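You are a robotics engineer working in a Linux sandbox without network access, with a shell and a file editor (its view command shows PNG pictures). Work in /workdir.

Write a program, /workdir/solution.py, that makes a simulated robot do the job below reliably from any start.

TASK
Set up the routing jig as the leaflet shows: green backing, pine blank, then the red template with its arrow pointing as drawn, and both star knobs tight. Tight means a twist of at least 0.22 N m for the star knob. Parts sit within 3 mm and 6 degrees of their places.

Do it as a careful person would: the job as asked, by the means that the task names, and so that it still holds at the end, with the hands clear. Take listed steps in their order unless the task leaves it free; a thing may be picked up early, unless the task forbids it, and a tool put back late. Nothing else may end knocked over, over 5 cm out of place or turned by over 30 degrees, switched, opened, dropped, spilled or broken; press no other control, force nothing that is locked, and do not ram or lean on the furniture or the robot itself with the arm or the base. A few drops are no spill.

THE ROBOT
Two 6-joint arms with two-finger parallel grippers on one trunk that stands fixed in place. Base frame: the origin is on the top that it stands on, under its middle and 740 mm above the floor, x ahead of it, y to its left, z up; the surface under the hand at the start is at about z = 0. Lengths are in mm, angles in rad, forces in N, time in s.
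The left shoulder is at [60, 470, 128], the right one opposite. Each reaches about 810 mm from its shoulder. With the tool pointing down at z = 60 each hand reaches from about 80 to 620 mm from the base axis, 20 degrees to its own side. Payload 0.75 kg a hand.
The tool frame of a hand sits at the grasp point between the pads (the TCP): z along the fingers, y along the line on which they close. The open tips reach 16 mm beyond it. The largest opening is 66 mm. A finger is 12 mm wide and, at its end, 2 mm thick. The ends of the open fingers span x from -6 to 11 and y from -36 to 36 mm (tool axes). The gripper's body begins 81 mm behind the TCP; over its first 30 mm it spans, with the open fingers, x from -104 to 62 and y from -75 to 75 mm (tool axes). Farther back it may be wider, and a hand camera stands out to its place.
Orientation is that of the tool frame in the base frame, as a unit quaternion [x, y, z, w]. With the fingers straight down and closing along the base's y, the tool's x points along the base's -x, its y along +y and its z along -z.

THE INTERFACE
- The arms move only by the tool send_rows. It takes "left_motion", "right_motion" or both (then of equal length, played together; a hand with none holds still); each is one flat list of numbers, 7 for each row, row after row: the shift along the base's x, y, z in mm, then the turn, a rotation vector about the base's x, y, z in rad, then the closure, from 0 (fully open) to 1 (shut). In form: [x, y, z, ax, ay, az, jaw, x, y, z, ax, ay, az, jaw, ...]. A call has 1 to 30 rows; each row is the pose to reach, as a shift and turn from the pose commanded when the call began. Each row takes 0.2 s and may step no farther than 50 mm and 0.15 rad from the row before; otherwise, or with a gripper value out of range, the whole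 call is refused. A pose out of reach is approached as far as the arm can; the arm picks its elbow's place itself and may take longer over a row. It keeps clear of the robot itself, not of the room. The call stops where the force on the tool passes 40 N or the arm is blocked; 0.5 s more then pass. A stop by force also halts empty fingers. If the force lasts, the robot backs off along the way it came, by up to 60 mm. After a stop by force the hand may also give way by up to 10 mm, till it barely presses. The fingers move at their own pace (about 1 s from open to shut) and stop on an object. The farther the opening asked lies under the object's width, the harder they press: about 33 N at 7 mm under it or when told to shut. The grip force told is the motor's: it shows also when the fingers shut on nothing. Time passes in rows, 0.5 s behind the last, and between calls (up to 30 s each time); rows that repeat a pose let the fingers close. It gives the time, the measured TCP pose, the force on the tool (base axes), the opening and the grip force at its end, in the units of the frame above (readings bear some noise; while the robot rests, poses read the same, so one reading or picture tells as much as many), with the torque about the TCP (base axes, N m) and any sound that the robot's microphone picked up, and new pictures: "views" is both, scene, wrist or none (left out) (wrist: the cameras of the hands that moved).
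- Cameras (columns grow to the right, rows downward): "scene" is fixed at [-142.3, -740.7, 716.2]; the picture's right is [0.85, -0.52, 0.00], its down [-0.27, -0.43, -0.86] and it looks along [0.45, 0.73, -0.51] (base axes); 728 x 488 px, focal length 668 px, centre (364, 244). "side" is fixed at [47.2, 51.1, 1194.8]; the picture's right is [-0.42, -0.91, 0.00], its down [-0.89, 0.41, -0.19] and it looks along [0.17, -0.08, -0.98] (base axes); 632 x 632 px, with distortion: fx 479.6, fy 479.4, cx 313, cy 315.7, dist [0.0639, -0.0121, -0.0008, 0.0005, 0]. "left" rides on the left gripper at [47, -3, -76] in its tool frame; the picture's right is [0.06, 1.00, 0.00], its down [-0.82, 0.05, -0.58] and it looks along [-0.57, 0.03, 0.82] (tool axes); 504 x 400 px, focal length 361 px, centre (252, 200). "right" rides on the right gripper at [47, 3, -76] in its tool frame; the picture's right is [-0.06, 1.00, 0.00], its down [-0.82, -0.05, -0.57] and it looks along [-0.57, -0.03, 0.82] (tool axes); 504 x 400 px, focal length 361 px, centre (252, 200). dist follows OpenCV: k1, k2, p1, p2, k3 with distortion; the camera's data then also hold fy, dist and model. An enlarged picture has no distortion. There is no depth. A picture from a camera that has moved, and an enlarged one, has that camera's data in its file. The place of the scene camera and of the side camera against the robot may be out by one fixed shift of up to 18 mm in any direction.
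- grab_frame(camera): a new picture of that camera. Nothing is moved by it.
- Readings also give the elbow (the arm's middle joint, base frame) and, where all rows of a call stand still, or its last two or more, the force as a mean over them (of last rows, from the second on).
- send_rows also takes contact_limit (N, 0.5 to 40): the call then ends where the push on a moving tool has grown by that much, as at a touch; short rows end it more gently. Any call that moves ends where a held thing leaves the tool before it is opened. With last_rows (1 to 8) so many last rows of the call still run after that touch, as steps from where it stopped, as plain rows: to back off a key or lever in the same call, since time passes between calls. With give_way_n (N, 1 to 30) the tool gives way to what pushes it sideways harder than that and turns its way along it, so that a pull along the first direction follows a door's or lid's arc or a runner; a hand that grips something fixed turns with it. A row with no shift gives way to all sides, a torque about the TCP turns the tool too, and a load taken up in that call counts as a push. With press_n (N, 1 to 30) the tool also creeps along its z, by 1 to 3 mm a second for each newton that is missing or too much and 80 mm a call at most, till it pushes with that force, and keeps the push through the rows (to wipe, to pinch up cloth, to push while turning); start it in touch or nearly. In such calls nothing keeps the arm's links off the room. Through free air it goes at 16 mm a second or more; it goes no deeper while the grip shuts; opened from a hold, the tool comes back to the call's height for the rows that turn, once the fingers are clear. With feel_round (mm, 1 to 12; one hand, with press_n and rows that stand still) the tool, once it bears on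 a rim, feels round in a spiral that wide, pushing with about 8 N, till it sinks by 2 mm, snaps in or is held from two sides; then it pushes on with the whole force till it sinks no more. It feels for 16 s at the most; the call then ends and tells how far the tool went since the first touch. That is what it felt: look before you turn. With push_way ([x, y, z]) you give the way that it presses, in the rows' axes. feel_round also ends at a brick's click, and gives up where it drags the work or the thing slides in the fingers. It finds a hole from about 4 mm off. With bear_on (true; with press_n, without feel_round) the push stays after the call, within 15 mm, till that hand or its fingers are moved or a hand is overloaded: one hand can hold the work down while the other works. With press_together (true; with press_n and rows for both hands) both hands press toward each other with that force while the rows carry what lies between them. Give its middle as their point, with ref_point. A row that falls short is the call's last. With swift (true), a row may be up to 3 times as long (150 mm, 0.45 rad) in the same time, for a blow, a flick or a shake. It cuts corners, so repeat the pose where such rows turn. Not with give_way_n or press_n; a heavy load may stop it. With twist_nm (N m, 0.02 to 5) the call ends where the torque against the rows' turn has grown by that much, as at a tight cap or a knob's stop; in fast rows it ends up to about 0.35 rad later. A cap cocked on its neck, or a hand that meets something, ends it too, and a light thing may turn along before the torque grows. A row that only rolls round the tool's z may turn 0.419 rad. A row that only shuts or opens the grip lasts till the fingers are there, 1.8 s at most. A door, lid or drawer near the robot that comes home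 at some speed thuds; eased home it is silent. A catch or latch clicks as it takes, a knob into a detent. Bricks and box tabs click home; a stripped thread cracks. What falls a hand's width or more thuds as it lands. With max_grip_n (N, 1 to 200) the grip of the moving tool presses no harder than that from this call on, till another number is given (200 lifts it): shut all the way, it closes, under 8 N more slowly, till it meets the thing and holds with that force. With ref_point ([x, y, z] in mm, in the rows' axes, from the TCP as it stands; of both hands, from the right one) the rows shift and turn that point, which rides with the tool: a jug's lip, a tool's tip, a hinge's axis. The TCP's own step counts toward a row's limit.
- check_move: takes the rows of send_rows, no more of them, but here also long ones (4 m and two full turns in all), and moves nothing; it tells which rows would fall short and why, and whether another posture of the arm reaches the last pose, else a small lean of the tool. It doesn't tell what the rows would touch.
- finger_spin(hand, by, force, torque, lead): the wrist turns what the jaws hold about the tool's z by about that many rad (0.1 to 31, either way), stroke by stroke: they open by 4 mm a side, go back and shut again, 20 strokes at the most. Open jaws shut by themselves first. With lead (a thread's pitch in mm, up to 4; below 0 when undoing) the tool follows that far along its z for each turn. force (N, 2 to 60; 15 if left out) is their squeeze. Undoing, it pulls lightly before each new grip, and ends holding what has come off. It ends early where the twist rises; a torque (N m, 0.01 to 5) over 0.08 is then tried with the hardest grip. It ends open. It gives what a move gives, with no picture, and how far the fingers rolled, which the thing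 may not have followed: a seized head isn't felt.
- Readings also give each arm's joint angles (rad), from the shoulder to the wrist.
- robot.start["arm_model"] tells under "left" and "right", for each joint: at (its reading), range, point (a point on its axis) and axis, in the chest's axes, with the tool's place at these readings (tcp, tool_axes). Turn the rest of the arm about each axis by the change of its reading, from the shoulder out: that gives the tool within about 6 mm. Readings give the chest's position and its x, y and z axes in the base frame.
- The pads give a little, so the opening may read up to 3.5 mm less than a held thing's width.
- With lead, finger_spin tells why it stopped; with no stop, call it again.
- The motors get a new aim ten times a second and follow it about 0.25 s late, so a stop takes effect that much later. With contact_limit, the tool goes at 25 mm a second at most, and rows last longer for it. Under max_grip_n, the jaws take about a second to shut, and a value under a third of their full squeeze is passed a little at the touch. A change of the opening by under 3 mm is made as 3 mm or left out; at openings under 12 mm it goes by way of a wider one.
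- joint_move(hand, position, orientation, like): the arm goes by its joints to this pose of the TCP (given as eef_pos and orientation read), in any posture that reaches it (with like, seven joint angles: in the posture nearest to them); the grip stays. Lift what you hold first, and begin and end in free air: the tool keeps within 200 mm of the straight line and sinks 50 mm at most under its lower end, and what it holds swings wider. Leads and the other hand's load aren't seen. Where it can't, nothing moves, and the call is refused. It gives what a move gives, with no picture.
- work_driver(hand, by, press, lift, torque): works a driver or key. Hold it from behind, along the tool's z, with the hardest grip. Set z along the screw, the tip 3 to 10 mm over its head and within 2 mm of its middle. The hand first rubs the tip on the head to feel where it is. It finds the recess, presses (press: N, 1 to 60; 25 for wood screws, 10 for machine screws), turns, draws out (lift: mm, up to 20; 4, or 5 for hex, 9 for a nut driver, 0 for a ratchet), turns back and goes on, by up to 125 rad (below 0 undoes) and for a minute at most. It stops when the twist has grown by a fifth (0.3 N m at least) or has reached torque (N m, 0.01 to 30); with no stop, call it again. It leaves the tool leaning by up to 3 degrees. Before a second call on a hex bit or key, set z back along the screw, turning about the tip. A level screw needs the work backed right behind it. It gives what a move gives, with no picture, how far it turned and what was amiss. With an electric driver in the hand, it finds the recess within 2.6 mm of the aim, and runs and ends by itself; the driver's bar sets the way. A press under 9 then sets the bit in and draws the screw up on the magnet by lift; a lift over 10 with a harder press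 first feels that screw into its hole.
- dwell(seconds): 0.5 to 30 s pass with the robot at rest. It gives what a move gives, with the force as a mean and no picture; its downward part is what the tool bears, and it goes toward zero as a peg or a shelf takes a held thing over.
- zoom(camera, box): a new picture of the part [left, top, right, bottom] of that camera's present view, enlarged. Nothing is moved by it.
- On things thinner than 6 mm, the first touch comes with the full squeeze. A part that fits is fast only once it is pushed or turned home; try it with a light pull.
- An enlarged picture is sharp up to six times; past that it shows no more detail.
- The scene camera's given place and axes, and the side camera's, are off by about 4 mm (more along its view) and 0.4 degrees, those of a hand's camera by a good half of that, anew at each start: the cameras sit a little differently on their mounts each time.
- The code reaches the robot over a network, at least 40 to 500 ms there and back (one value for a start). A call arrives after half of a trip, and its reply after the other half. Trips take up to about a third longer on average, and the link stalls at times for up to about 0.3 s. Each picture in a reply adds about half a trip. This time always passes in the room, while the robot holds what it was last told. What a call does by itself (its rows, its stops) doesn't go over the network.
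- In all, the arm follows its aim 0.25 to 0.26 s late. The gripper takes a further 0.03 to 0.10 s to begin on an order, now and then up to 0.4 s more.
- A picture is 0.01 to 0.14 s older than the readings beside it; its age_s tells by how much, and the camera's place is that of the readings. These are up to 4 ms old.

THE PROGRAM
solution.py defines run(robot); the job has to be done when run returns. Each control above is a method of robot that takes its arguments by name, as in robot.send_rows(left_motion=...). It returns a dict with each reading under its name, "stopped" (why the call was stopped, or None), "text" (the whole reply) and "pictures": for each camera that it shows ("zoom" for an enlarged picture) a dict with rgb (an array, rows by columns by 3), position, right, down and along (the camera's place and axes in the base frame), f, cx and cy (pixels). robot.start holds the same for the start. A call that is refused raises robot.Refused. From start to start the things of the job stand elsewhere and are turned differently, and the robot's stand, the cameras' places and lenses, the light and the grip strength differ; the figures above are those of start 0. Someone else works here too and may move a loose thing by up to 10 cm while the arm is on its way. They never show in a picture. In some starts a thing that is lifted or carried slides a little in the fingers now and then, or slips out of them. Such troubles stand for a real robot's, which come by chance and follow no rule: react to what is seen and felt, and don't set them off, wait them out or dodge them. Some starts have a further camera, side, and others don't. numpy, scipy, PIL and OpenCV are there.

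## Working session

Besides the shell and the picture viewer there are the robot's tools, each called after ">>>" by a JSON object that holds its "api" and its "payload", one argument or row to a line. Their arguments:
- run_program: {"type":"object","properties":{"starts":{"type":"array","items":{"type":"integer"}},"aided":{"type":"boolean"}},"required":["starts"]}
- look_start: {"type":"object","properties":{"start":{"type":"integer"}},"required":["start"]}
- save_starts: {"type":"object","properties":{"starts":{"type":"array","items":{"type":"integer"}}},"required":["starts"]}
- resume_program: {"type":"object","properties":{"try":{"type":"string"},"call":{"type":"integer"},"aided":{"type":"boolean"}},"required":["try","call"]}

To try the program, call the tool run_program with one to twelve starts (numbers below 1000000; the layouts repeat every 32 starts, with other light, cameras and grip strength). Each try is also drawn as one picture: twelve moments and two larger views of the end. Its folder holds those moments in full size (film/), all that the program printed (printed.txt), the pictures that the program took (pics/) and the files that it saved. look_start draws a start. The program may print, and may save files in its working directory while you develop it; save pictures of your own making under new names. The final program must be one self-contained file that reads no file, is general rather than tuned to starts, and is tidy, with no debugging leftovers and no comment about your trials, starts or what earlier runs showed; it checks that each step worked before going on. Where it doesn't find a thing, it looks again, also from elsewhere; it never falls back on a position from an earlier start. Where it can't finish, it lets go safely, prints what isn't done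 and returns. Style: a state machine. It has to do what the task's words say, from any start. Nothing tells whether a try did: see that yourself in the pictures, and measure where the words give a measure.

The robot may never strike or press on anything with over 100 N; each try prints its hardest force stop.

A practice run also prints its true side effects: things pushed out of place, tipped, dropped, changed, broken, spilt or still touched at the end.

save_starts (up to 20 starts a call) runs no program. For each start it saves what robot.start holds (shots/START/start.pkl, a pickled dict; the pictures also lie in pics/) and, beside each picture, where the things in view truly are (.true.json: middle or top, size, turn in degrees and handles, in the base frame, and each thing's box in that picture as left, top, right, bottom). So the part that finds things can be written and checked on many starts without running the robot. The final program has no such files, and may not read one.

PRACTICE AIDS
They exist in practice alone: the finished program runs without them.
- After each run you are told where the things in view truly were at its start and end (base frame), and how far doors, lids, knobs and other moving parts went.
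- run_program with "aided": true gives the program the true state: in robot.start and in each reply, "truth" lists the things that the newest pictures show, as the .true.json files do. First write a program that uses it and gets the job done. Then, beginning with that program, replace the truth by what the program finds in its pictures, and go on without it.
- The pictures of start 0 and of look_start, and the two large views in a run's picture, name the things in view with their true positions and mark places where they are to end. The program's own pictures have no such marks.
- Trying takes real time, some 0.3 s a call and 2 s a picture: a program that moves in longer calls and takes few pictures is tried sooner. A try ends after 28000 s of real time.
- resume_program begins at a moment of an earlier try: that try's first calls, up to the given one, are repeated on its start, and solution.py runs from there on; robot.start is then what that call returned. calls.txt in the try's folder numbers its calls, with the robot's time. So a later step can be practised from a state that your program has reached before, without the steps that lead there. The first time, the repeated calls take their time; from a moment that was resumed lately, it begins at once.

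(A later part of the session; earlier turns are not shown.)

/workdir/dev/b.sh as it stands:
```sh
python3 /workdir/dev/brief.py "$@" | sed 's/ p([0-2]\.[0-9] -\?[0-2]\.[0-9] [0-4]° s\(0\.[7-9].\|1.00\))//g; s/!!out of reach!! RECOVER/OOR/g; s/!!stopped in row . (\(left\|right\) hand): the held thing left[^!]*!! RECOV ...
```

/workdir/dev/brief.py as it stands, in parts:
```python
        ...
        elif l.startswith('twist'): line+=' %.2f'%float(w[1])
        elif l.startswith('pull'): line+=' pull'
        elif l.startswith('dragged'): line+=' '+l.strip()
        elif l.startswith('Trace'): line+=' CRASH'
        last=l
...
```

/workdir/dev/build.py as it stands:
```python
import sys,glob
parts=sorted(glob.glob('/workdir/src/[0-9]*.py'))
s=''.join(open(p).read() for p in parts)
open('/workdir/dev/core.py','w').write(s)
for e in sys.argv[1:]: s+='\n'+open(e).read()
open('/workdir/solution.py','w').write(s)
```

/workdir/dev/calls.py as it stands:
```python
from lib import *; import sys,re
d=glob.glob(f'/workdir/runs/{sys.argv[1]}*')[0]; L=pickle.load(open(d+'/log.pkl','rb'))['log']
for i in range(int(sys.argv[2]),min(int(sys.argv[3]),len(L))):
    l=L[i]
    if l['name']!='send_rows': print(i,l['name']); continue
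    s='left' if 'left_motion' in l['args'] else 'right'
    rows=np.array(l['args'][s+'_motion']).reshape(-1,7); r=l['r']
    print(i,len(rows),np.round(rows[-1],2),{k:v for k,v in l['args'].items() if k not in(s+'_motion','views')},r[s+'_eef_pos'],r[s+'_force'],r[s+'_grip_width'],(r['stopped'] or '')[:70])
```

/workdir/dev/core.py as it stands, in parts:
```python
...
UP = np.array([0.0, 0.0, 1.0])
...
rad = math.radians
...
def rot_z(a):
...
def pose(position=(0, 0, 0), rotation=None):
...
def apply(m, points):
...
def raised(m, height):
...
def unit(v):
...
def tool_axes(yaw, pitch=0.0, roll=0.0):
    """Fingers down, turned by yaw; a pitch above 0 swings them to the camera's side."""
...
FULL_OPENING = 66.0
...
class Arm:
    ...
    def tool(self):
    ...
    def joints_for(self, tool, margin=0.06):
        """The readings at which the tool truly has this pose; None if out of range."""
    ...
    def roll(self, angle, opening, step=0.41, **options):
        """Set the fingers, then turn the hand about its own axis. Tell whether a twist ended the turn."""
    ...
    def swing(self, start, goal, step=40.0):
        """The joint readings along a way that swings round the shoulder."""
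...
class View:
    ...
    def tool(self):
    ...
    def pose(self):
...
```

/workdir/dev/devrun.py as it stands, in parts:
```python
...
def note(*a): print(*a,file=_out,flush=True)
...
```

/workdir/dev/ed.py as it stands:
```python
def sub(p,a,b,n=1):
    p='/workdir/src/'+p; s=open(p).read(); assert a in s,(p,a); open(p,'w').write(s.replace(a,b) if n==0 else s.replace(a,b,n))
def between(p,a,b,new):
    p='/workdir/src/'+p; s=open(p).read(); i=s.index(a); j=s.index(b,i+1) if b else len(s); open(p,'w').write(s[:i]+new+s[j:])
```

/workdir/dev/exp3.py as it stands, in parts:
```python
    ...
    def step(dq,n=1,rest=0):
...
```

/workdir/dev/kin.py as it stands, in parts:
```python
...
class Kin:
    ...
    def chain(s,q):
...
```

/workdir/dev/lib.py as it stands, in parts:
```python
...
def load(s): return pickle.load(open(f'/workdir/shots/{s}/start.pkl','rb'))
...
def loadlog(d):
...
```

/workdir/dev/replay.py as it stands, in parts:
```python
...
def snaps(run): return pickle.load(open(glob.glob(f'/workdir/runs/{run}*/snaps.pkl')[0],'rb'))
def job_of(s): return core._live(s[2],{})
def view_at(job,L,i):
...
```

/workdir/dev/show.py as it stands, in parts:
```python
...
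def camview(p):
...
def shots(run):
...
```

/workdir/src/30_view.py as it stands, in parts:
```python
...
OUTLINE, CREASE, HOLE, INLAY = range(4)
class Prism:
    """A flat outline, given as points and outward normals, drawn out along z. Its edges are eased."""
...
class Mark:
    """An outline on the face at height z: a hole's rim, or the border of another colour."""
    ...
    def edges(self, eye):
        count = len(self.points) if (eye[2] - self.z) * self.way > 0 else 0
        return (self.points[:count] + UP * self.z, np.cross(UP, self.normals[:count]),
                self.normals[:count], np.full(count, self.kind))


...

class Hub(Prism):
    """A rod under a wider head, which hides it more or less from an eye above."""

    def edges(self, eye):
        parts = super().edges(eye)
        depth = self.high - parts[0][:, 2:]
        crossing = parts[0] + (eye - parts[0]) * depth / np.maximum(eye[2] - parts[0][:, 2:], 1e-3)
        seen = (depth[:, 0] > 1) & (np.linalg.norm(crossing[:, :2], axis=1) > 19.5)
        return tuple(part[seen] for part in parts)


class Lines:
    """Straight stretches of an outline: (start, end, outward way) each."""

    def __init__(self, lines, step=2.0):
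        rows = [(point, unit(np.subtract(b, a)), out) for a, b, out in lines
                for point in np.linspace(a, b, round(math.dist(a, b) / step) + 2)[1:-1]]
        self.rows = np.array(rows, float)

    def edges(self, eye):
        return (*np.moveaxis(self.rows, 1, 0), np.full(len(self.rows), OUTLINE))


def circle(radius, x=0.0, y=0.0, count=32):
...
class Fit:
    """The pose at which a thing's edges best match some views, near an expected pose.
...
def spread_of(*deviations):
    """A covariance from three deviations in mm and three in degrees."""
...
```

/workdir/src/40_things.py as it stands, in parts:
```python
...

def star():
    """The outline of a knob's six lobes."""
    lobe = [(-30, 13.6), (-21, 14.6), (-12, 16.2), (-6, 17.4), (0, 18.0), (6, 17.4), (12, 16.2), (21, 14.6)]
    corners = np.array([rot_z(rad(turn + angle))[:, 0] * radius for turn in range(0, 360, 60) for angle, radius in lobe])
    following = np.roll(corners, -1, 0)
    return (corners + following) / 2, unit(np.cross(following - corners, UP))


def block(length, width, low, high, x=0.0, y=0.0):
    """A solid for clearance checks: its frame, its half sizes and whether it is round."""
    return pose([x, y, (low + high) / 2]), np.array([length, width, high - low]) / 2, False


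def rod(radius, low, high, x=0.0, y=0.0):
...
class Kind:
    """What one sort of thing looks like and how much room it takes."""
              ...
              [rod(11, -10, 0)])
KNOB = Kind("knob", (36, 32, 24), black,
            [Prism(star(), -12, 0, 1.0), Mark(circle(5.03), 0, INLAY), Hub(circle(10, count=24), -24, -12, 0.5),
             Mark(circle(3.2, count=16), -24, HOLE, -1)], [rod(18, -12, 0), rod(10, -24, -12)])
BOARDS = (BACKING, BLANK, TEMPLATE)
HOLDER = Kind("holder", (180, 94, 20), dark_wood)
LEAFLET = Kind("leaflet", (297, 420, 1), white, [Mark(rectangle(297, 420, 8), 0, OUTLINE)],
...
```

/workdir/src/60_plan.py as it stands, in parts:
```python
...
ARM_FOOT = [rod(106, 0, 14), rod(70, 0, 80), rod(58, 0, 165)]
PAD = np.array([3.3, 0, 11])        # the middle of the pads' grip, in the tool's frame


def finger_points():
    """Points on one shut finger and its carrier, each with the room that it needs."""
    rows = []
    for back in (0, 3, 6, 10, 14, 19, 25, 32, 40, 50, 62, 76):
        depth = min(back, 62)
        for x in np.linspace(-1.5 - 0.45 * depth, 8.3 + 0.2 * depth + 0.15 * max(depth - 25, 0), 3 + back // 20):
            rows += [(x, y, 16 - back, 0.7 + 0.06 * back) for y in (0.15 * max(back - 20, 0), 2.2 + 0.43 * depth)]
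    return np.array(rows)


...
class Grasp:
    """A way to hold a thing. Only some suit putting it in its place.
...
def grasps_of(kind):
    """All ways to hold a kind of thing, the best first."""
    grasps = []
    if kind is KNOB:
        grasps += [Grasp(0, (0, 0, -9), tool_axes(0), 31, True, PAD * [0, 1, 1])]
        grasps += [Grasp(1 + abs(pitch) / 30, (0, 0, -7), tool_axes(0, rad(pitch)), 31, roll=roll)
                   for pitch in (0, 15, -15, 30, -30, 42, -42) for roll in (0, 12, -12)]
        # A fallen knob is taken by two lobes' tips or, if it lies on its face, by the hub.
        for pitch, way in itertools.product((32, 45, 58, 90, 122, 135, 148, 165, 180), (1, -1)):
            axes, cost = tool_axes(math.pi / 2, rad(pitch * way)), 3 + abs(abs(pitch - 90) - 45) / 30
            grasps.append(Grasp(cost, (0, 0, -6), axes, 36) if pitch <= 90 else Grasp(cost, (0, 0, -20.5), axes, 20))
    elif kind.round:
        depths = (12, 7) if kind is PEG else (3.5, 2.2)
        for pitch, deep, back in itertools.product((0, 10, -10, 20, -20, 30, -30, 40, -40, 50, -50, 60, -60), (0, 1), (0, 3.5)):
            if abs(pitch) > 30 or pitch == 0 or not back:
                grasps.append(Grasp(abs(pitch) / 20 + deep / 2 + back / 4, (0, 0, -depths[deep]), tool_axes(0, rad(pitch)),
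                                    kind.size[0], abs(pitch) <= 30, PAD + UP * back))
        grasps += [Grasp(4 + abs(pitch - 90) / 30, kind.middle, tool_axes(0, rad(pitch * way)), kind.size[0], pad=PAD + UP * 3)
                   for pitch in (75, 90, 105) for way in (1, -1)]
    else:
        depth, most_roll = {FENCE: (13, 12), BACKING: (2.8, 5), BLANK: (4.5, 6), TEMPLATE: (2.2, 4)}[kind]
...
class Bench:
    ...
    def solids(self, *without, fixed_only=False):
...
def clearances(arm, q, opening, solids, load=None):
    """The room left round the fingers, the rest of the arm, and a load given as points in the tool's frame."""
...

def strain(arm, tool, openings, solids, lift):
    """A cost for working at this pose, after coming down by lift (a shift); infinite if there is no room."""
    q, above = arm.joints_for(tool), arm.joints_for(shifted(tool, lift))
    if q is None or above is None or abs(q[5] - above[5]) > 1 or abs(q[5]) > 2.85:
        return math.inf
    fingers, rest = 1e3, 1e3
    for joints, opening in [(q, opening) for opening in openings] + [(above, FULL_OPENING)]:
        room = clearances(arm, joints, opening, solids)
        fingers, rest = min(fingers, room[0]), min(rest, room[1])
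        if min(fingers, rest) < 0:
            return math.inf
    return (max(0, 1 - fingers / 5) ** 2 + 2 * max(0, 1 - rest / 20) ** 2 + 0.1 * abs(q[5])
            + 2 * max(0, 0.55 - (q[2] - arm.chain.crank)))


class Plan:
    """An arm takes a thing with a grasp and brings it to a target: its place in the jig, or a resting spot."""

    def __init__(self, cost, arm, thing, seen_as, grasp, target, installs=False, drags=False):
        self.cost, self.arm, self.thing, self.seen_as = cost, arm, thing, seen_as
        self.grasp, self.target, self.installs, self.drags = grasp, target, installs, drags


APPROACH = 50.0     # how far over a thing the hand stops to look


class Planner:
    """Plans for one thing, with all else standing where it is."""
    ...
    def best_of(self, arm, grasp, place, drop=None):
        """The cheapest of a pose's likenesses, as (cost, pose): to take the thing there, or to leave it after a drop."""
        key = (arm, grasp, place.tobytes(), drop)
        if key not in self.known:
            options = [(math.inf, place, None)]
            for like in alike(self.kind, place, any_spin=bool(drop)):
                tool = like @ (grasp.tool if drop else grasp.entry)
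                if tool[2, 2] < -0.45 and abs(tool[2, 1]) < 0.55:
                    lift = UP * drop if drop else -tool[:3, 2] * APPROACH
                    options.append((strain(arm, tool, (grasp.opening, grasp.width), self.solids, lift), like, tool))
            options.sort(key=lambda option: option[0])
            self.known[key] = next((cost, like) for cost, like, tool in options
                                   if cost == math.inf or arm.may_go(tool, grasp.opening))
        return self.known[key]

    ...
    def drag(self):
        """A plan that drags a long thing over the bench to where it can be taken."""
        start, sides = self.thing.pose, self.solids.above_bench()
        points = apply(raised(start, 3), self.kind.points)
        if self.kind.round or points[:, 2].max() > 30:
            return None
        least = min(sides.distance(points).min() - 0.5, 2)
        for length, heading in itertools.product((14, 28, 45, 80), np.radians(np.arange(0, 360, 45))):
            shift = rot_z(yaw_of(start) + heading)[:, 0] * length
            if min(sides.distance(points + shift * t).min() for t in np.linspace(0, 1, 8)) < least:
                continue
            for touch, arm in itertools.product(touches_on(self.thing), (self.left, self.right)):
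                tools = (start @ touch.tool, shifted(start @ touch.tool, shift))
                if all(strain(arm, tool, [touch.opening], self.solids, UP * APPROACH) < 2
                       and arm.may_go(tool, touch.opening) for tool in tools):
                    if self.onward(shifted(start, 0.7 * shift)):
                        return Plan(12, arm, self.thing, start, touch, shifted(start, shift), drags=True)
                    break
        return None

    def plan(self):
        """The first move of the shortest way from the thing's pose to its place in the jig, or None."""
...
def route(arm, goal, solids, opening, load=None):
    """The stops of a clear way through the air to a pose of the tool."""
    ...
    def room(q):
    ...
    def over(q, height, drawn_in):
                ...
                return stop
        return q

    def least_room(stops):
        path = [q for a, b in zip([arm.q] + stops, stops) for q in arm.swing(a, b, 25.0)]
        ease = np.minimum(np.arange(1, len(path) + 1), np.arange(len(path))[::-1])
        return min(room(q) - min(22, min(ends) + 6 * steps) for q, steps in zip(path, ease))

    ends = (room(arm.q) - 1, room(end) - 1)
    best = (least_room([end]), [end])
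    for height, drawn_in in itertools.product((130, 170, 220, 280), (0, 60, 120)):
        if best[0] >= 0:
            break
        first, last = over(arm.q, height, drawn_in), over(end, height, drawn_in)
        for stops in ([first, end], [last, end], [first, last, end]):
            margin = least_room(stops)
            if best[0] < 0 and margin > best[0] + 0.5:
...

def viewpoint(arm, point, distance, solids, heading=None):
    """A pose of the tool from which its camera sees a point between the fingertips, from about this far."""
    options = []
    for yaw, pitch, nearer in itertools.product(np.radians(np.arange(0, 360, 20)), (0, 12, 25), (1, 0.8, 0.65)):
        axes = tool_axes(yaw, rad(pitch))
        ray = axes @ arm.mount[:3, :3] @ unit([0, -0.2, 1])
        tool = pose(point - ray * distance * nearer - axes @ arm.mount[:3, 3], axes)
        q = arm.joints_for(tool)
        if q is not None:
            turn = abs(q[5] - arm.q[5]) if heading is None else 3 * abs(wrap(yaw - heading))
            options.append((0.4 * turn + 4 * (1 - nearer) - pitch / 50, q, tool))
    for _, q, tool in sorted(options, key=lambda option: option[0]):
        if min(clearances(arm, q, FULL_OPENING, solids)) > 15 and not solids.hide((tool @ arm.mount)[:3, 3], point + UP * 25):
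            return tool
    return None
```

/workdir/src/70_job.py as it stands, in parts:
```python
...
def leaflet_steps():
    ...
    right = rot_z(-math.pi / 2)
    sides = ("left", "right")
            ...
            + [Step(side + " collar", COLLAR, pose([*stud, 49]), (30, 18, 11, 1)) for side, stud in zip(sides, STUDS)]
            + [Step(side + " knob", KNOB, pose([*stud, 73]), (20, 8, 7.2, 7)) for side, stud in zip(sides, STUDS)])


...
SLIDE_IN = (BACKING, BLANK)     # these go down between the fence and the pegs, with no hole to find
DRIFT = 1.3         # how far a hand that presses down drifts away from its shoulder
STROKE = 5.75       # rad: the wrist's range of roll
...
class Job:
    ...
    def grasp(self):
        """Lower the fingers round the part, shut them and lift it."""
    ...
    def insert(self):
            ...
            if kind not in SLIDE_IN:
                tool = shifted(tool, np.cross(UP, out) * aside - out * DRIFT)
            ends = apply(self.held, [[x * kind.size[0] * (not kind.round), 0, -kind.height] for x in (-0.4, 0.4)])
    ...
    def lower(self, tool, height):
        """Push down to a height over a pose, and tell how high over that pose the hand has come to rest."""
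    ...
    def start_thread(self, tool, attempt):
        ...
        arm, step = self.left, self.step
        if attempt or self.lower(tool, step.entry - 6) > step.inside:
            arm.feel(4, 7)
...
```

View /workdir/tmp/show.png

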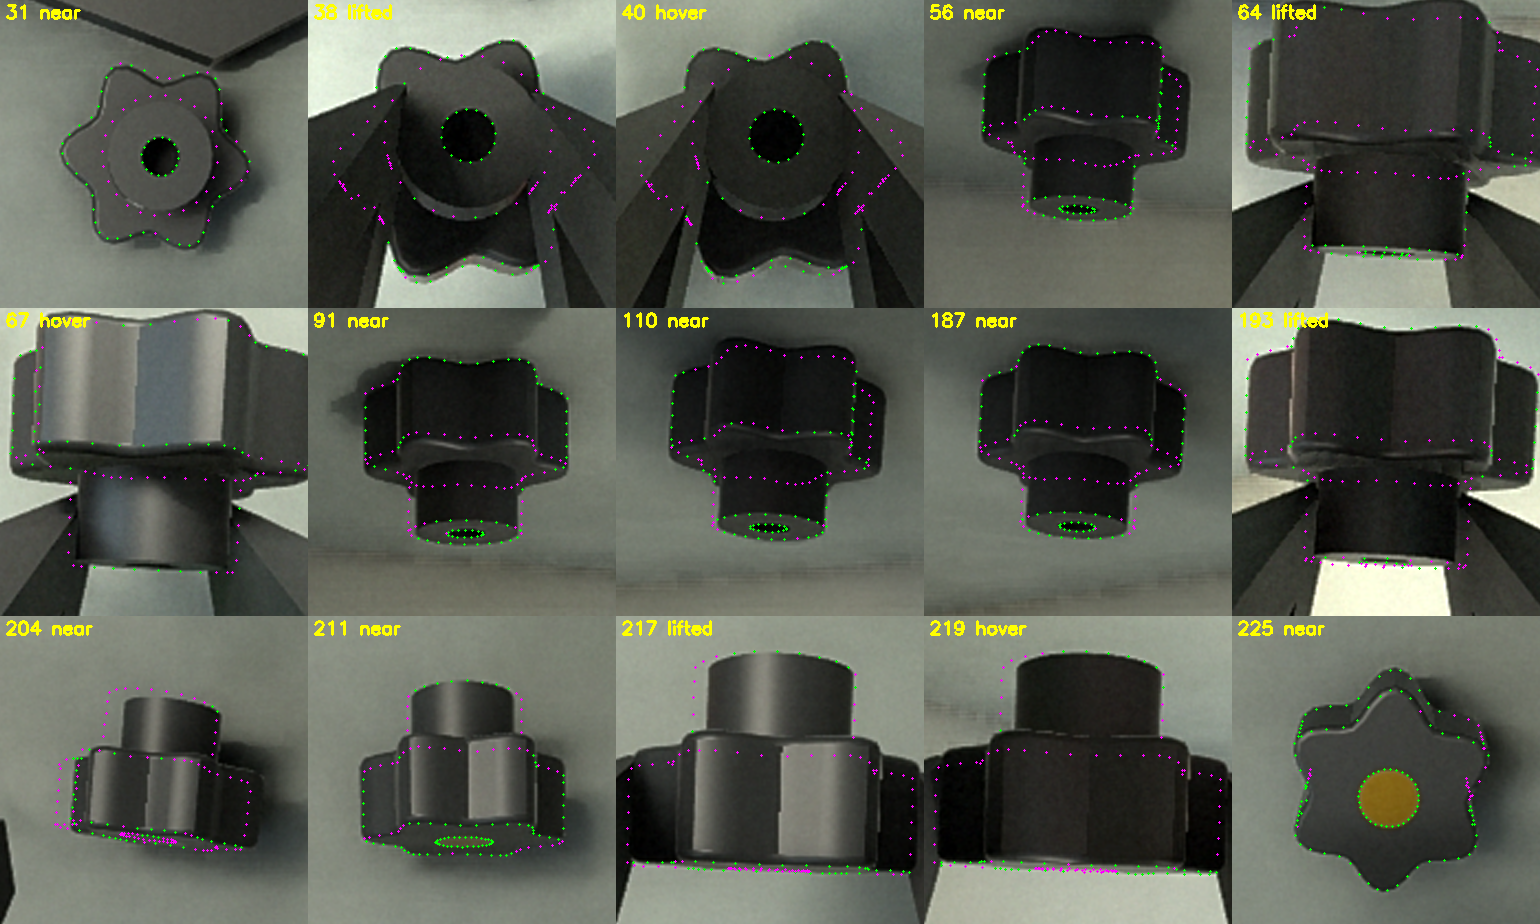

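```bash
cd /workdir/dev; cat > /tmp/e7.py <<'E'
from ed import *
between('30_view.py','class Hub(Prism):','class Lines:','''class Silhouette:
    """A prism of a black thing, whose edges show only against what lies round the whole thing.

    inside tells which points lie in that thing. Seen steeply, within some angle of the z axis, all edges show.
    """

    def __init__(self, prism, inside, steep=0.0):
        self.prism, self.inside, self.steep = prism, inside, steep

    def edges(self, eye):
        points, _, out, _ = parts = self.prism.edges(eye)
        if abs(unit(eye)[2]) > math.cos(self.steep):
            return parts
        rays = (points + 1.2 * out)[:, None] + unit(points - eye)[:, None] * np.arange(-36, 37, 1.5)[:, None]
        seen = ~self.inside(rays).any(1)
        return tuple(part[seen] for part in parts)


''')
sub('30_view.py','if (eye[2] - self.z) * self.way > 0 else 0','if unit(eye - UP * self.z)[2] * self.way > 0.12 else 0')
between('40_things.py','def star():','def block(','''LOBE = np.array([(-30, 13.6), (-21, 14.6), (-12, 16.2), (-6, 17.4), (0, 18.0), (6, 17.4), (12, 16.2), (21, 14.6)])
STAR_HEIGHT, HUB_RADIUS = 14.0, 9.0


def star():
    """The outline of a knob's six lobes."""
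    corners = np.array([rot_z(rad(turn + angle))[:, 0] * radius for turn in range(0, 360, 60) for angle, radius in LOBE])
    following = np.roll(corners, -1, 0)
    return (corners + following) / 2, unit(np.cross(following - corners, UP))


def in_knob(points):
    x, y, z = np.moveaxis(points, -1, 0)
    radius = np.where(z > -STAR_HEIGHT, np.interp(np.degrees(np.arctan2(y, x)), *LOBE.T, period=60), HUB_RADIUS)
    return (np.hypot(x, y) < radius) & (-24 < z) & (z < 0)


''')
between('40_things.py','KNOB = Kind(','BOARDS = ','''KNOB = Kind("knob", (36, 32, 24), black,
            [Silhouette(Prism(star(), -STAR_HEIGHT, 0, 1.0), in_knob, rad(50)), Mark(circle(5.03), 0, INLAY),
             Silhouette(Prism(circle(HUB_RADIUS), -24, -STAR_HEIGHT, 0.5), in_knob), Mark(circle(3.1, count=16), -24, way=-1)],
            [rod(18, -STAR_HEIGHT, 0), rod(HUB_RADIUS, -24, -STAR_HEIGHT)])
''')
E
PYTHONPATH=. python3 /tmp/e7.py; cd ..; python3 dev/build.py dev/logger.py dev/devrun.py; cd dev; cat > an57.py <<'E'
from show import *
S=shots('026'); items=[(camview(p),f[0][1],i) for i,t,p,f in S if i in (31,56,91,110,187,211,225,129,165,217,219,193)]
for v,T,i in items:
    if i in (217,219,193): v.free[:, :]=1
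def score(H,R,ease):
    core.STAR_HEIGHT,core.HUB_RADIUS=H,R
    K=Kind("knob",(36,32,24),black,[Silhouette(Prism(star(),-H,0,ease),in_knob,rad(50)),Mark(circle(5.03),0,INLAY),Silhouette(Prism(circle(R),-24,-H,0.5),in_knob),Mark(circle(3.1,count=16),-24,way=-1)])
    F=[Fit(K,T,spread_of(2,2,2,3,3,6),[v],tries=80) for v,T,i in items]
    print(H,R,ease,'%.3f'%np.mean([f.support for f in F]),'%.1f'%np.mean([f.merit for f in F]),np.round([f.support for f in F],2))
for H in (12,13,14,15): score(H,9,1)
for R in (8.5,8.75,9.25,9.5): score(14,R,1)
for e in (0.5,1.5,2): score(14,9,e)
E
python3 an57.py
```

```text
12 9 1 0.779 15.3 [0.92 0.76 0.79 0.79 0.57 0.8  0.8  0.83 0.76 0.75 0.72 0.85]
13 9 1 0.841 16.6 [0.91 0.94 0.92 0.93 0.59 0.91 0.95 0.72 0.83 0.81 0.74 0.86]
14 9 1 0.882 19.7 [0.9  0.94 0.94 0.93 0.54 0.95 0.96 0.83 0.92 0.92 0.91 0.86]
15 9 1 0.776 15.2 [0.91 0.81 0.81 0.8  0.62 0.82 0.8  0.71 0.75 0.72 0.71 0.87]
14 8.5 1 0.855 17.0 [0.9  0.95 0.94 0.92 0.42 0.93 0.95 0.82 0.89 0.82 0.86 0.86]
14 8.75 1 0.881 19.1 [0.9  0.95 0.94 0.94 0.48 0.94 0.95 0.9  0.92 0.89 0.9  0.86]
14 9.25 1 0.866 19.1 [0.9  0.94 0.95 0.89 0.55 0.95 0.91 0.76 0.92 0.91 0.87 0.86]
14 9.5 1 0.820 17.5 [0.9  0.84 0.85 0.83 0.56 0.88 0.86 0.73 0.88 0.84 0.82 0.86]
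14 9 0.5 0.862 17.6 [0.91 0.93 0.92 0.87 0.56 0.96 0.91 0.79 0.88 0.87 0.88 0.86]
14 9 1.5 0.882 20.4 [0.9  0.96 0.94 0.95 0.54 0.95 0.94 0.84 0.92 0.94 0.9  0.81]
14 9 2 0.881 20.2 [0.91 0.95 0.94 0.96 0.54 0.97 0.96 0.82 0.91 0.91 0.88 0.84]
```

```bash
cd /workdir/dev; sed -i 's/Prism(star(), -STAR_HEIGHT, 0, 1.0)/Prism(star(), -STAR_HEIGHT, 0, 1.2)/' ../src/40_things.py; (cd ..; python3 dev/build.py dev/logger.py dev/devrun.py); cat > an58.py <<'E'
from replay import *
OLD=Kind("knob",(36,32,24),black,[Prism(star(),-12,0,1.0),Mark(circle(5.03),0,INLAY)])
import collections; D=collections.defaultdict(list)
for run in ('022_start37','022_start40','022_start47','022_start48','022_start50','022_start51','022_start52','022_start59'):
    L=loadlog(run); S=snaps(run); K=pickle.load(open(f'/workdir/runs/{run}/kept.pkl','rb')); job=job_of(S[-1])
    for i,n,T in K:
        if n!='knob': continue
        v=view_at(job,L,i); tag=L['log'][i]['tag']; P=v.pose@T
        sp=spread_of(1.5,.5,1.5,1,2,4) if tag in('hover','lifted') else spread_of(2,2,1.5,1.5,1.5,6)
        a,b=Fit(OLD,P,sp,[v],tries=60),Fit(KNOB,P,sp,[v],tries=60)
        h=np.array([0,0,-24.]); d=(apply(b.pose,h)-apply(a.pose,h))@v.tool[:3,:3]
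        D[tag].append(np.r_[d,a.support,b.support,a.merit,b.merit])
for k,v in D.items(): print(k,len(v),np.mean(v,0),np.std(v,0)[:5])
E
python3 an58.py
```

```text
near 21 [-0.58 -0.02  0.39  0.89  0.89 28.28 28.13] [0.32 0.13 0.76 0.05 0.05]
lifted 21 [-1.41  0.16  1.16  0.84  0.79 19.73 19.48] [0.52 0.16 0.59 0.05 0.07]
hover 20 [-1.2   0.04  0.76  0.81  0.76 18.12 17.94] [0.49 0.13 0.46 0.07 0.08]
placed 16 [-0.55  0.02  0.23  0.78  0.76 26.37 25.88] [0.08 0.07 0.14 0.03 0.02]
at 1 [ 0.03  0.02 -0.    0.99  0.99 27.   26.81] [0. 0. 0. 0. 0.]
```

```bash
cd /workdir/dev; python3 calls.py 026 194 204 | cut -c1-200; python3 - <<'E'
from lib import *
L=pickle.load(open('/workdir/runs/026_start62/log.pkl','rb'))['log']
for i in (130,166,200):
    r=L[i]['r']; print(i,[x for x in r['text'].split('\n') if 'reach' in x or 'stopped' in x],r['left_joint angles'],r['left_eef_pos']); 
print(np.round(np.array(L[200]['args']['left_motion']).reshape(-1,7),2)); print(L[199]['r']['left_joint angles'])
E
```

```text
194 22 [  8.75  33.01 -24.39  -1.77  -0.02   1.5    1.  ] {} [310.8, 479.5, 47.3] [-0.3, -1.4, 1.3] 16.0 
195 grab_frame
196 4 [  1.22  -0.57 -19.95   0.01   0.01   0.01   1.  ] {} [312.2, 480.4, 25.8] [1.0, 1.1, -1.6] 16.0 
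197 4 [-0.77 -2.76 -7.05 -0.    0.   -0.01  1.  ] {} [313.4, 479.5, 23.3] [-3.9, 1.7, 8.7] 16.0 
198 3 [ 0.21 -0.09  0.13 -0.   -0.    0.    0.5 ] {} [312.8, 478.2, 21.6] [-0.4, 0.5, 0.8] 32.7 
199 7 [-22.67  13.06  40.79   0.     0.01  -0.     0.5 ] {} [288.6, 489.6, 61.3] [-1.6, -1.1, -0.7] 32.7 
200 30 [ 82.36 -32.28  12.05  -0.04  -0.    -3.12   0.  ] {} [284.4, 464.8, 68.3] [3.3, -1.8, -0.1] 65.7 stopped in row 6 (left hand): the force on the tool passed its limit a
201 3 [ 0.02  0.01  0.01  0.   -0.    0.    0.  ] {} [283.9, 465.7, 67.5] [3.3, -0.7, 0.0] 65.7 
202 6 [-9.63 21.16 46.96  0.01 -0.    0.02  0.  ] {} [270.8, 462.2, 109.1] [7.2, -25.5, -14.1] 65.7 
203 30 [ 99.9   -4.92 -35.93  -0.2   -0.07  -2.74   0.  ] {} [371.6, 483.6, 74.1] [0.1, 0.2, -0.7] 65.7 
130 ["left hand out of reach, approached as far as the arm can: row 4 (row 4: the arm would meet the robot's body; short by 4.0 mm and 0.035 rad)"] [0.867, -0.073, 0.0, 2.927, -1.655, 0.969, 2.773] [294.0, 448.0, 39.3]
166 ["left hand out of reach, approached as far as the arm can: row 1 (row 1: the arm would meet the robot's body; short by 3.0 mm and 0.0 rad)"] [1.082, -0.091, 0.0, 2.819, -1.258, 1.101, 2.663] [275.2, 426.4, 53.1]
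200 ['stopped in row 6 (left hand): the force on the tool passed its limit at 44 N (the readings are from after the stop); the commanded pose is now the measured one'] [-0.346, -0.339, 0.0, 2.553, 0.531, 0.929, 1.525] [284.4, 464.8, 68.3]
[[  1.89  -0.06   2.47   0.02   0.01  -0.07   0.  ]
 [  3.79  -0.11   4.95   0.05   0.02  -0.14   0.  ]
 [  6.13   0.12   9.78   0.09   0.03  -0.27   0.  ]
 [  8.63   0.21  14.62   0.12   0.04  -0.41   0.  ]
 [ 11.29   0.17  19.46   0.16   0.05  -0.54   0.  ]
 [ 14.1   -0.01  24.3    0.19   0.06  -0.67   0.  ]
 [ 17.05  -0.33  29.15   0.22   0.07  -0.81   0.  ]
 [ 20.14  -0.82  34.     0.24   0.08  -0.94   0.  ]
 [ 23.35  -1.46  38.85   0.26   0.08  -1.08   0.  ]
 [ 26.69  -2.26  43.7    0.28   0.09  -1.22   0.  ]
 [ 30.14  -3.24  48.56   0.29   0.09  -1.35   0.  ]
 [ 33.7   -4.4   53.42   0.3    0.09  -1.49   0.  ]
 [ 37.36  -5.73  58.29   0.3    0.09  -1.63   0.  ]
 [ 41.11  -7.25  63.15   0.3    0.09  -1.77   0.  ]
 [ 44.94  -8.97  68.01   0.3    0.09  -1.91   0.  ]
 [ 48.86 -10.88  72.88   0.29   0.08  -2.05   0.  ]
 [ 52.84 -12.99  77.75   0.27   0.08  -2.19   0.  ]
 [ 56.89 -15.3   82.61   0.25   0.07  -2.32   0.  ]
 [ 60.99 -17.82  87.48   0.22   0.07  -2.46   0.  ]
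 [ 65.14 -20.56  92.35   0.18   0.06  -2.6    0.  ]
 [ 69.33 -23.51  97.21   0.14   0.05  -2.73   0.  ]
 [ 73.55 -26.67 102.08   0.09   0.03  -2.86   0.  ]
 [ 77.8  -30.06 106.94   0.02   0.02  -2.99   0.  ]
 [ 82.06 -33.68 111.81  -0.05   0.    -3.12   0.  ]
 [ 82.06 -33.68 111.81  -0.05   0.    -3.12   0.  ]
 [ 79.11 -34.2   74.66  -0.06   0.01  -3.11   0.  ]
 [ 79.33 -34.15  41.18  -0.06   0.    -3.11   0.  ]
 [ 79.53 -34.08   7.71  -0.06   0.    -3.12   0.  ]
 [ 79.53 -34.08   7.71  -0.06   0.    -3.12   0.  ]
 [ 82.36 -32.28  12.05  -0.04  -0.    -3.12   0.  ]]
[-0.447, -0.428, 0.0, 2.684, 0.672, 0.71, 1.628]
```

```bash
cd /workdir/dev; cat > /tmp/e8.py <<'E'
from ed import *
sub('60_plan.py','''        for pitch, way in itertools.product((32, 45, 58, 90, 122, 135, 148, 165, 180), (1, -1)):
            axes, cost = tool_axes(math.pi / 2, rad(pitch * way)), 3 + abs(abs(pitch - 90) - 45) / 30
            grasps.append(Grasp(cost, (0, 0, -6), axes, 36) if pitch <= 90 else Grasp(cost, (0, 0, -20.5), axes, 20))
''','''        for pitch, way in itertools.product((32, 45, 58, 90, 122, 135, 148, 165, 180), (1, -1)):
            axes, cost = tool_axes(math.pi / 2, rad(pitch * way)), 3 + abs(abs(pitch - 90) - 45) / 30
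            grasps.append(Grasp(cost, (0, 0, -7 if pitch <= 90 else -10), axes, 36))
            grasps += [Grasp(cost + 0.5, (0, 0, -22), axes, 2 * HUB_RADIUS)] * (pitch > 90)
''')
sub('60_plan.py','''            + 2 * max(0, 0.55 - (q[2] - arm.chain.crank)))''','''            + 2 * max(0, 0.55 - (q[2] - arm.chain.crank)) + 3 * max(0, q[2] - 2.6))''')
between('60_plan.py','''    ends = (room(arm.q) - 1''','def viewpoint','''    def ways():
        yield [end]
        for height, drawn_in in itertools.product((130, 170, 220, 280), (0, 60, 120)):
            first, last = over(arm.q, height, drawn_in), over(end, height, drawn_in)
            yield from ([first, end], [last, end], [first, last, end])
        # If the hand has no room to turn on its way, it turns over the middle of the bench.
        roomy = arm.joints_for(pose([320, arm.chain.shoulder[1] * 0.6, 260], tool_axes(0)))
        for height in (130, 220):
            yield [over(arm.q, height, 0), np.r_[roomy[:5], arm.q[5]], np.r_[roomy[:5], end[5]], over(end, height, 0), end]

    ends, best = (room(arm.q) - 1, room(end) - 1), (-math.inf, None)
    for stops in ways():
        margin = least_room(stops)
        if margin > best[0] + 0.5:
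            best = (margin, stops)
        if best[0] >= 0:
            break
    if best[0] < 0: note("route", round(best[0], 1), len(best[1]))
    return best[1]


''')
sub('70_job.py','(20, 8, 7.2, 7))','(20, 10, 8.4, 7))')
sub('70_job.py','self.lower(tool, step.entry - 6) > step.inside','self.lower(tool, step.entry - 8) > step.inside')
sub('70_job.py','''np.cross(UP, out) * aside - out * DRIFT)''','''np.cross(UP, out) * aside - out * (0.5 if kind is KNOB else DRIFT))''')
sub('70_job.py','DRIFT = 1.3 ','DRIFT = 1.5 ')
E
PYTHONPATH=. python3 /tmp/e8.py; cd ..; python3 dev/build.py dev/logger.py dev/devrun.py; cd dev; cat > an59.py <<'E'
from replay import *
core.note=print
S=snaps('026'); s=[s for s in S if s[0]==495 and s[1]=='APPROACH'][0]; job=job_of(s); plan=job.plan
t=plan.thing.pose@plan.grasp.entry@pose(-UP*50)
st=route(job.left,t,job.bench.solids(),66); print(np.array(st))
print([round(min(clearances(job.left,q,66,job.bench.solids()))) for a,b in zip([job.left.q]+st,st) for q in job.left.swing(a,b)])
E
python3 an59.py
```

```text
route -10.2 5
[[-0.45 -0.43  2.68  0.67  0.71  1.63]
 [ 0.64 -0.13  1.61 -0.04  1.65  1.63]
 [ 0.64 -0.13  1.61 -0.04  1.65 -0.38]
 [ 0.14  0.24  1.69 -0.17  1.74 -0.41]
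 [ 0.14  0.32  1.79 -0.17  1.57 -0.38]]
[-7, 5, 8, 15, 28, 44, 65, 57, 51, 48, 49, 53, 53, 53, 53, 53, 53, 53, 53, 53, 53, 53, 53, 53, 53, 53, 53, 53, 53, 62, 71, 78, 84, 84, 61, 46, 31]
```

```bash
cd /workdir/dev; cat > /tmp/e9.py <<'E'
from ed import *
between('60_plan.py','def strain(','class Plan:','''def strain(arm, tool, openings, solids, drop=None):
    """A cost for working at this pose, and for leaving it along the fingers; infinite if there is no room.

    With drop, the hand also has to come straight down to the pose by so much.
    """
    clear = [tool @ pose(-UP * APPROACH)] + ([raised(tool, drop)] if drop else [])
    q, *above = (arm.joints_for(stop) for stop in [tool] + clear)
    if q is None or abs(q[5]) > 2.85 or any(other is None or abs(q[5] - other[5]) > 1 for other in above):
        return math.inf
    fingers, rest = 1e3, 1e3
    for joints, opening in [(q, opening) for opening in openings] + [(other, FULL_OPENING) for other in above]:
        room = clearances(arm, joints, opening, solids)
        fingers, rest = min(fingers, room[0]), min(rest, room[1])
        if min(fingers, rest) < 0:
            return math.inf
    return (max(0, 1 - fingers / 5) ** 2 + 2 * max(0, 1 - rest / 20) ** 2 + 0.1 * abs(q[5])
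            + 2 * max(0, 0.55 - (q[2] - arm.chain.crank)) + 3 * max(0, q[2] - 2.6))


''')
sub('60_plan.py','''APPROACH = 50.0     # how far over a thing the hand stops to look


''','')
sub('60_plan.py','''

def finger_points():''','''APPROACH = 50.0     # how far over a thing the hand stops to look


def finger_points():''')
sub('60_plan.py',"tool's frame\nAPPROACH","tool's frame\nAPPROACH") if False else None
sub('60_plan.py','''                    lift = UP * drop if drop else -tool[:3, 2] * APPROACH
                    options.append((strain(arm, tool, (grasp.opening, grasp.width), self.solids, lift), like, tool))''',
'''                    options.append((strain(arm, tool, (grasp.opening, grasp.width), self.solids, drop), like, tool))''')
sub('60_plan.py','self.solids, UP * APPROACH) < 2','self.solids, APPROACH) < 2')
E
PYTHONPATH=. python3 /tmp/e9.py; sed -n 12,20p ../src/60_plan.py; cd ..; python3 dev/build.py dev/logger.py dev/devrun.py; cd dev; cat plantest.py; time python3 plantest.py 2>&1 | tail -40 | cut -c1-200
```

```text
ARM_FOOT = [rod(106, 0, 14), rod(70, 0, 80), rod(58, 0, 165)]
PAD = np.array([3.3, 0, 11])        # the middle of the pads' grip, in the tool's frame
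APPROACH = 50.0     # how far over a thing the hand stops to look


def finger_points():
    """Points on one shut finger and its carrier, each with the room that it needs."""
    rows = []
    for back in (0, 3, 6, 10, 14, 19, 25, 32, 40, 50, 62, 76):
from lib import *; import core; from core import *
import sys,time
N={'aluminum fence':FENCE,'fiberboard backing':BACKING,'pine blank':BLANK,'arrow template':TEMPLATE,'stop peg':PEG,'spacer collar':COLLAR,'star knob':KNOB}
V=os.environ.get('V'); BASES=json.load(open('bases.json'))
Arm.may_go=lambda *a:True
def world(s):
    r=Fake(); r.start=load(s); arms=[Arm(r,'left'),Arm(r,'right')]; b=BASES[str(s)]
    C=Calibration(arms,np.array(b[:2],float)); B=Bench(C); T=truth(s)
    def fix(k,p): t=Thing(k,p); t.loose=False; B.things.append(t)
    L=[t for t in T if t['name']=='routing jig leaflet']; H=[t for t in T if t['name']=='peg holder']
    fix(LEAFLET,pose([L[0]['centre'][0]-94 if L else b[0]+155,L[0]['centre'][1] if L else b[1],4.5],rot_y(rad(-60.7)))@pose([148.5,0,0]))
    fix(HOLDER,pose([*H[0]['centre'][:2],20],rot_z(rad(H[0]['yaw']+90))) if H else pose([b[0]+10,b[1]-205,20]))
    for t in T:
        if t['name'] in N:
            k=N[t['name']]; R=rot_z(rad(t['yaw']))
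            if t['tilt']>20: R=R@rot_x(rad(t['tilt']))
            B.things.append(Thing(k,pose(np.array(t['centre'])-R@k.middle,R)))
            if k is TEMPLATE: fix(REST,raised(B.things[-1].pose,-8))
    return B,arms
if __name__=='__main__':
  for s in (map(int,sys.argv[1:]) if sys.argv[1:] else range(32)):
    B,arms=world(s); o=[]; t0=time.time()
    for st in leaflet_steps():
        w=st.kind.name[:3]+':'
        for k in range(6):
            P=[Planner(B,t,st).plan() for t in B.things if t.kind is st.kind and t.loose]
            if not any(P): P=[Planner(B,t,st).make_room() for t in B.things if t.kind is st.kind and t.loose]; w+='m'
            if not any(P):
                w+='FAIL'; t=[t for t in B.things if t.kind is st.kind and t.loose][0]; w+=str(np.round(t.pose[:2,3])); t.pose=B.calibration.base@st.goal; t.loose=False; break
            p=min(filter(None,P),key=lambda p:p.cost); p.thing.pose=p.target; V and print('   ',p.thing.kind.name,p.arm.side,round(p.cost,1),'tilt',round(180-lean_of(p.seen_as@p.grasp.entry)*57.3),round(180-lean_of(p.target@p.grasp.tool)*57.3),p.grasp.tool[:3,3],p.thing.middle,round(lean_of(p.target)*57.3)); w+=p.arm.side[0].upper()+('d' if p.drags else 'r' if not np.allclose(p.grasp.entry,p.grasp.tool) else '')
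            if p.installs: p.thing.loose=False; w+='%.1f'%p.cost; break
        o.append(w)
    print(s,' '.join(o),'%.0fs'%(time.time()-t0),flush=True)
0 fen:L0.2 peg:L0.1 peg:L0.0 bac:L1.1 bla:L2.0 tem:L1.1 col:L1.0 col:L1.0 kno:L0.0 kno:L0.2 2s
1 fen:L0.3 peg:L0.6 peg:L1.1 bac:L1.0 bla:RL0.8 tem:L1.1 col:L1.0 col:L1.1 kno:LL0.0 kno:LL0.0 3s
2 fen:L1.5 peg:L0.1 peg:L1.3 bac:L0.8 bla:RL0.9 tem:L1.1 col:L1.9 col:L2.7 kno:L0.3 kno:RL0.0 4s
3 fen:L0.2 peg:L0.1 peg:L0.3 bac:L1.0 bla:L2.2 tem:L1.1 col:L1.0 col:L3.7 kno:L0.0 kno:L0.3 1s
4 fen:L1.5 peg:L0.1 peg:L0.0 bac:L0.9 bla:RL0.8 tem:L1.1 col:L1.0 col:L1.0 kno:L0.0 kno:L0.1 2s
5 fen:L0.1 peg:L0.2 peg:L1.8 bac:LrL1.8 bla:RL0.9 tem:L1.1 col:L1.0 col:L2.7 kno:L0.0 kno:LL0.0 3s
6 fen:L0.2 peg:L0.1 peg:L0.7 bac:L0.9 bla:L1.1 tem:L1.1 col:L1.0 col:L1.9 kno:L0.1 kno:LL0.0 2s
7 fen:L0.2 peg:L1.2 peg:LLL0.0 bac:L0.9 bla:RL0.9 tem:L1.1 col:L1.9 col:L3.6 kno:L0.0 kno:L0.2 5s
8 fen:L0.2 peg:L0.1 peg:L0.4 bac:L2.7 bla:RL0.8 tem:L1.1 col:L1.1 col:L1.1 kno:L0.0 kno:L0.4 3s
9 fen:L0.8 peg:L0.1 peg:RL0.0 bac:L0.9 bla:RL0.8 tem:L1.1 col:L1.0 col:L1.0 kno:L0.1 kno:LL0.0 4s
10 fen:L1.0 peg:L0.1 peg:L0.1 bac:L0.8 bla:RL0.9 tem:L1.1 col:L1.0 col:L1.0 kno:L0.0 kno:L0.5 2s
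11 fen:L0.2 peg:L0.1 peg:L0.0 bac:L1.6 bla:RL0.9 tem:L1.1 col:L1.9 col:L1.9 kno:L0.0 kno:L0.0 3s
12 fen:LrL0.1 peg:L0.1 peg:L0.0 bac:L1.4 bla:RL0.8 tem:L1.1 col:L1.0 col:L1.9 kno:L0.2 kno:L1.0 4s
13 fen:RrL0.1 peg:L0.1 peg:L1.3 bac:L1.0 bla:RL0.8 tem:L1.1 col:L1.0 col:L1.0 kno:L0.0 kno:L0.0 2s
14 fen:RdLLL1.1 peg:L0.8 peg:LLL0.1 bac:LdL2.0 bla:RrL0.9 tem:L1.1 col:L1.1 col:L1.9 kno:L0.0 kno:L0.4 12s
15 fen:L0.4 peg:L0.1 peg:L0.1 bac:L0.8 bla:RL0.8 tem:L1.1 col:L1.0 col:L2.8 kno:L0.0 kno:L0.0 2s
16 fen:L1.2 peg:L0.1 peg:L1.3 bac:L1.3 bla:RL0.8 tem:L1.1 col:L1.9 col:L2.8 kno:L0.0 kno:L0.1 2s
17 fen:L2.6 peg:L0.1 peg:L0.2 bac:L0.8 bla:RL0.8 tem:L1.1 col:L1.0 col:L1.0 kno:L0.1 kno:L0.2 2s
18 fen:L0.2 peg:L0.2 peg:L1.1 bac:L1.1 bla:RL0.9 tem:L1.1 col:L1.0 col:L1.8 kno:L0.0 kno:LL0.0 3s
19 fen:L0.2 peg:L0.1 peg:L1.3 bac:LL1.8 bla:RL0.8 tem:L1.1 col:L1.2 col:L1.5 kno:L0.6 kno:LL0.0 4s
20 fen:L1.4 peg:L0.1 peg:L0.7 bac:L0.8 bla:RL0.8 tem:L1.1 col:L1.1 col:L1.8 kno:L0.0 kno:L0.2 4s
21 fen:L0.2 peg:L1.2 peg:L1.8 bac:L1.2 bla:RL0.8 tem:L1.1 col:L1.1 col:L1.8 kno:L0.0 kno:L0.5 3s
22 fen:L2.3 peg:L0.1 peg:L0.1 bac:L0.9 bla:RL0.9 tem:L1.1 col:L1.0 col:L1.0 kno:L0.0 kno:L0.0 2s
23 fen:L0.3 peg:L0.1 peg:L0.0 bac:L0.9 bla:RL0.9 tem:L1.1 col:L1.0 col:L1.0 kno:L0.1 kno:L0.8 2s
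24 fen:L0.1 peg:L0.3 peg:L0.7 bac:L4.1 bla:RL0.8 tem:L1.1 col:L1.0 col:L1.1 kno:L0.0 kno:LL0.0 3s
25 fen:RL0.1 peg:L0.1 peg:L0.5 bac:L1.0 bla:RL0.8 tem:L1.1 col:L1.1 col:L1.8 kno:L0.1 kno:LL0.0 4s
26 fen:L0.2 peg:L0.1 peg:L0.0 bac:L1.0 bla:RL0.8 tem:L1.1 col:L1.0 col:L1.0 kno:LL0.0 kno:LL0.2 4s
27 fen:L1.6 peg:L0.4 peg:L0.5 bac:L0.9 bla:RL0.8 tem:L1.1 col:L1.1 col:L1.1 kno:L0.0 kno:LL0.0 5s
28 fen:L0.4 peg:L0.1 peg:L0.5 bac:L1.1 bla:RL0.9 tem:L1.1 col:L1.1 col:L1.2 kno:LL0.0 kno:LL0.0 4s
29 fen:L1.1 peg:L0.1 peg:L0.0 bac:L1.1 bla:L0.9 tem:L1.1 col:L1.1 col:L1.2 kno:L0.0 kno:L0.3 2s
30 fen:L0.2 peg:L0.1 peg:L0.2 bac:L1.0 bla:RL0.9 tem:L1.1 col:L1.0 col:L1.1 kno:L0.2 kno:LL0.0 3s
31 fen:L1.1 peg:L0.1 peg:L1.7 bac:LrL1.8 bla:RL0.8 tem:L1.1 col:L1.0 col:L2.5 kno:L0.0 kno:L0.1 4s
real	1m44.734s
user	1m44.705s
sys	0m0.063s
```

```bash
cd /workdir; echo "0.3 3" > dev/inject; sed -i "s/        elif l.startswith('Trace'): line+=' CRASH'/        elif l.startswith('Trace'): line+=' CRASH'\n        elif l.startswith('route') and float(w[1])<-12: line+=' '+l.strip()\n        elif l.startswith('INJECT'): line+=' INJ'+l[l.index('['):].strip().replace('.','')\n        elif l.startswith('stock') and 'SURVEY' not in line and '(' in l: line+=' <'+w[1][:3]+' '+' '.join(re.findall(r'-?\\\\d[\\\\d.]*',l)[:4])+'>'\n        elif l.startswith('press') and 'knob' in name: line+=' feel'/; s/line+=' pull'/line+=' pull'*(not last.startswith('pull'))/" dev/brief.py; sed -i 's/s\/!!out of reach!! RECOVER\/OOR\/g;/s\/!!out of reach!! RECOVER\/OOR\/g; s\/ !!injected drop!! RECOVER\/\/g;/' dev/b.sh; sh dev/b.sh 026
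```

```text
== 026_start62
 501 right knob: SEARCH <kno 172.7 408.4 13.2 173> held(6 1 -1 -26° s0.82) set near(s0.54 4.1) set held(1 -1 -4 4° s0.74) SLIP SEARCH <kno 322.2 466.1 9.8 177> near(s0.54 2.7) !!the fingers did not shut on the knob!! RECOVER near(s0.56 3.6) !!the fingers did not shut on the knob!! RECOVER near(s0.52 2.5) OOR near(s0.21 4.8) SEARCH <kno 308.3 458.1 13.5 179> near(s0.54 2.0) OOR near(s0.54 0.3) set 
```

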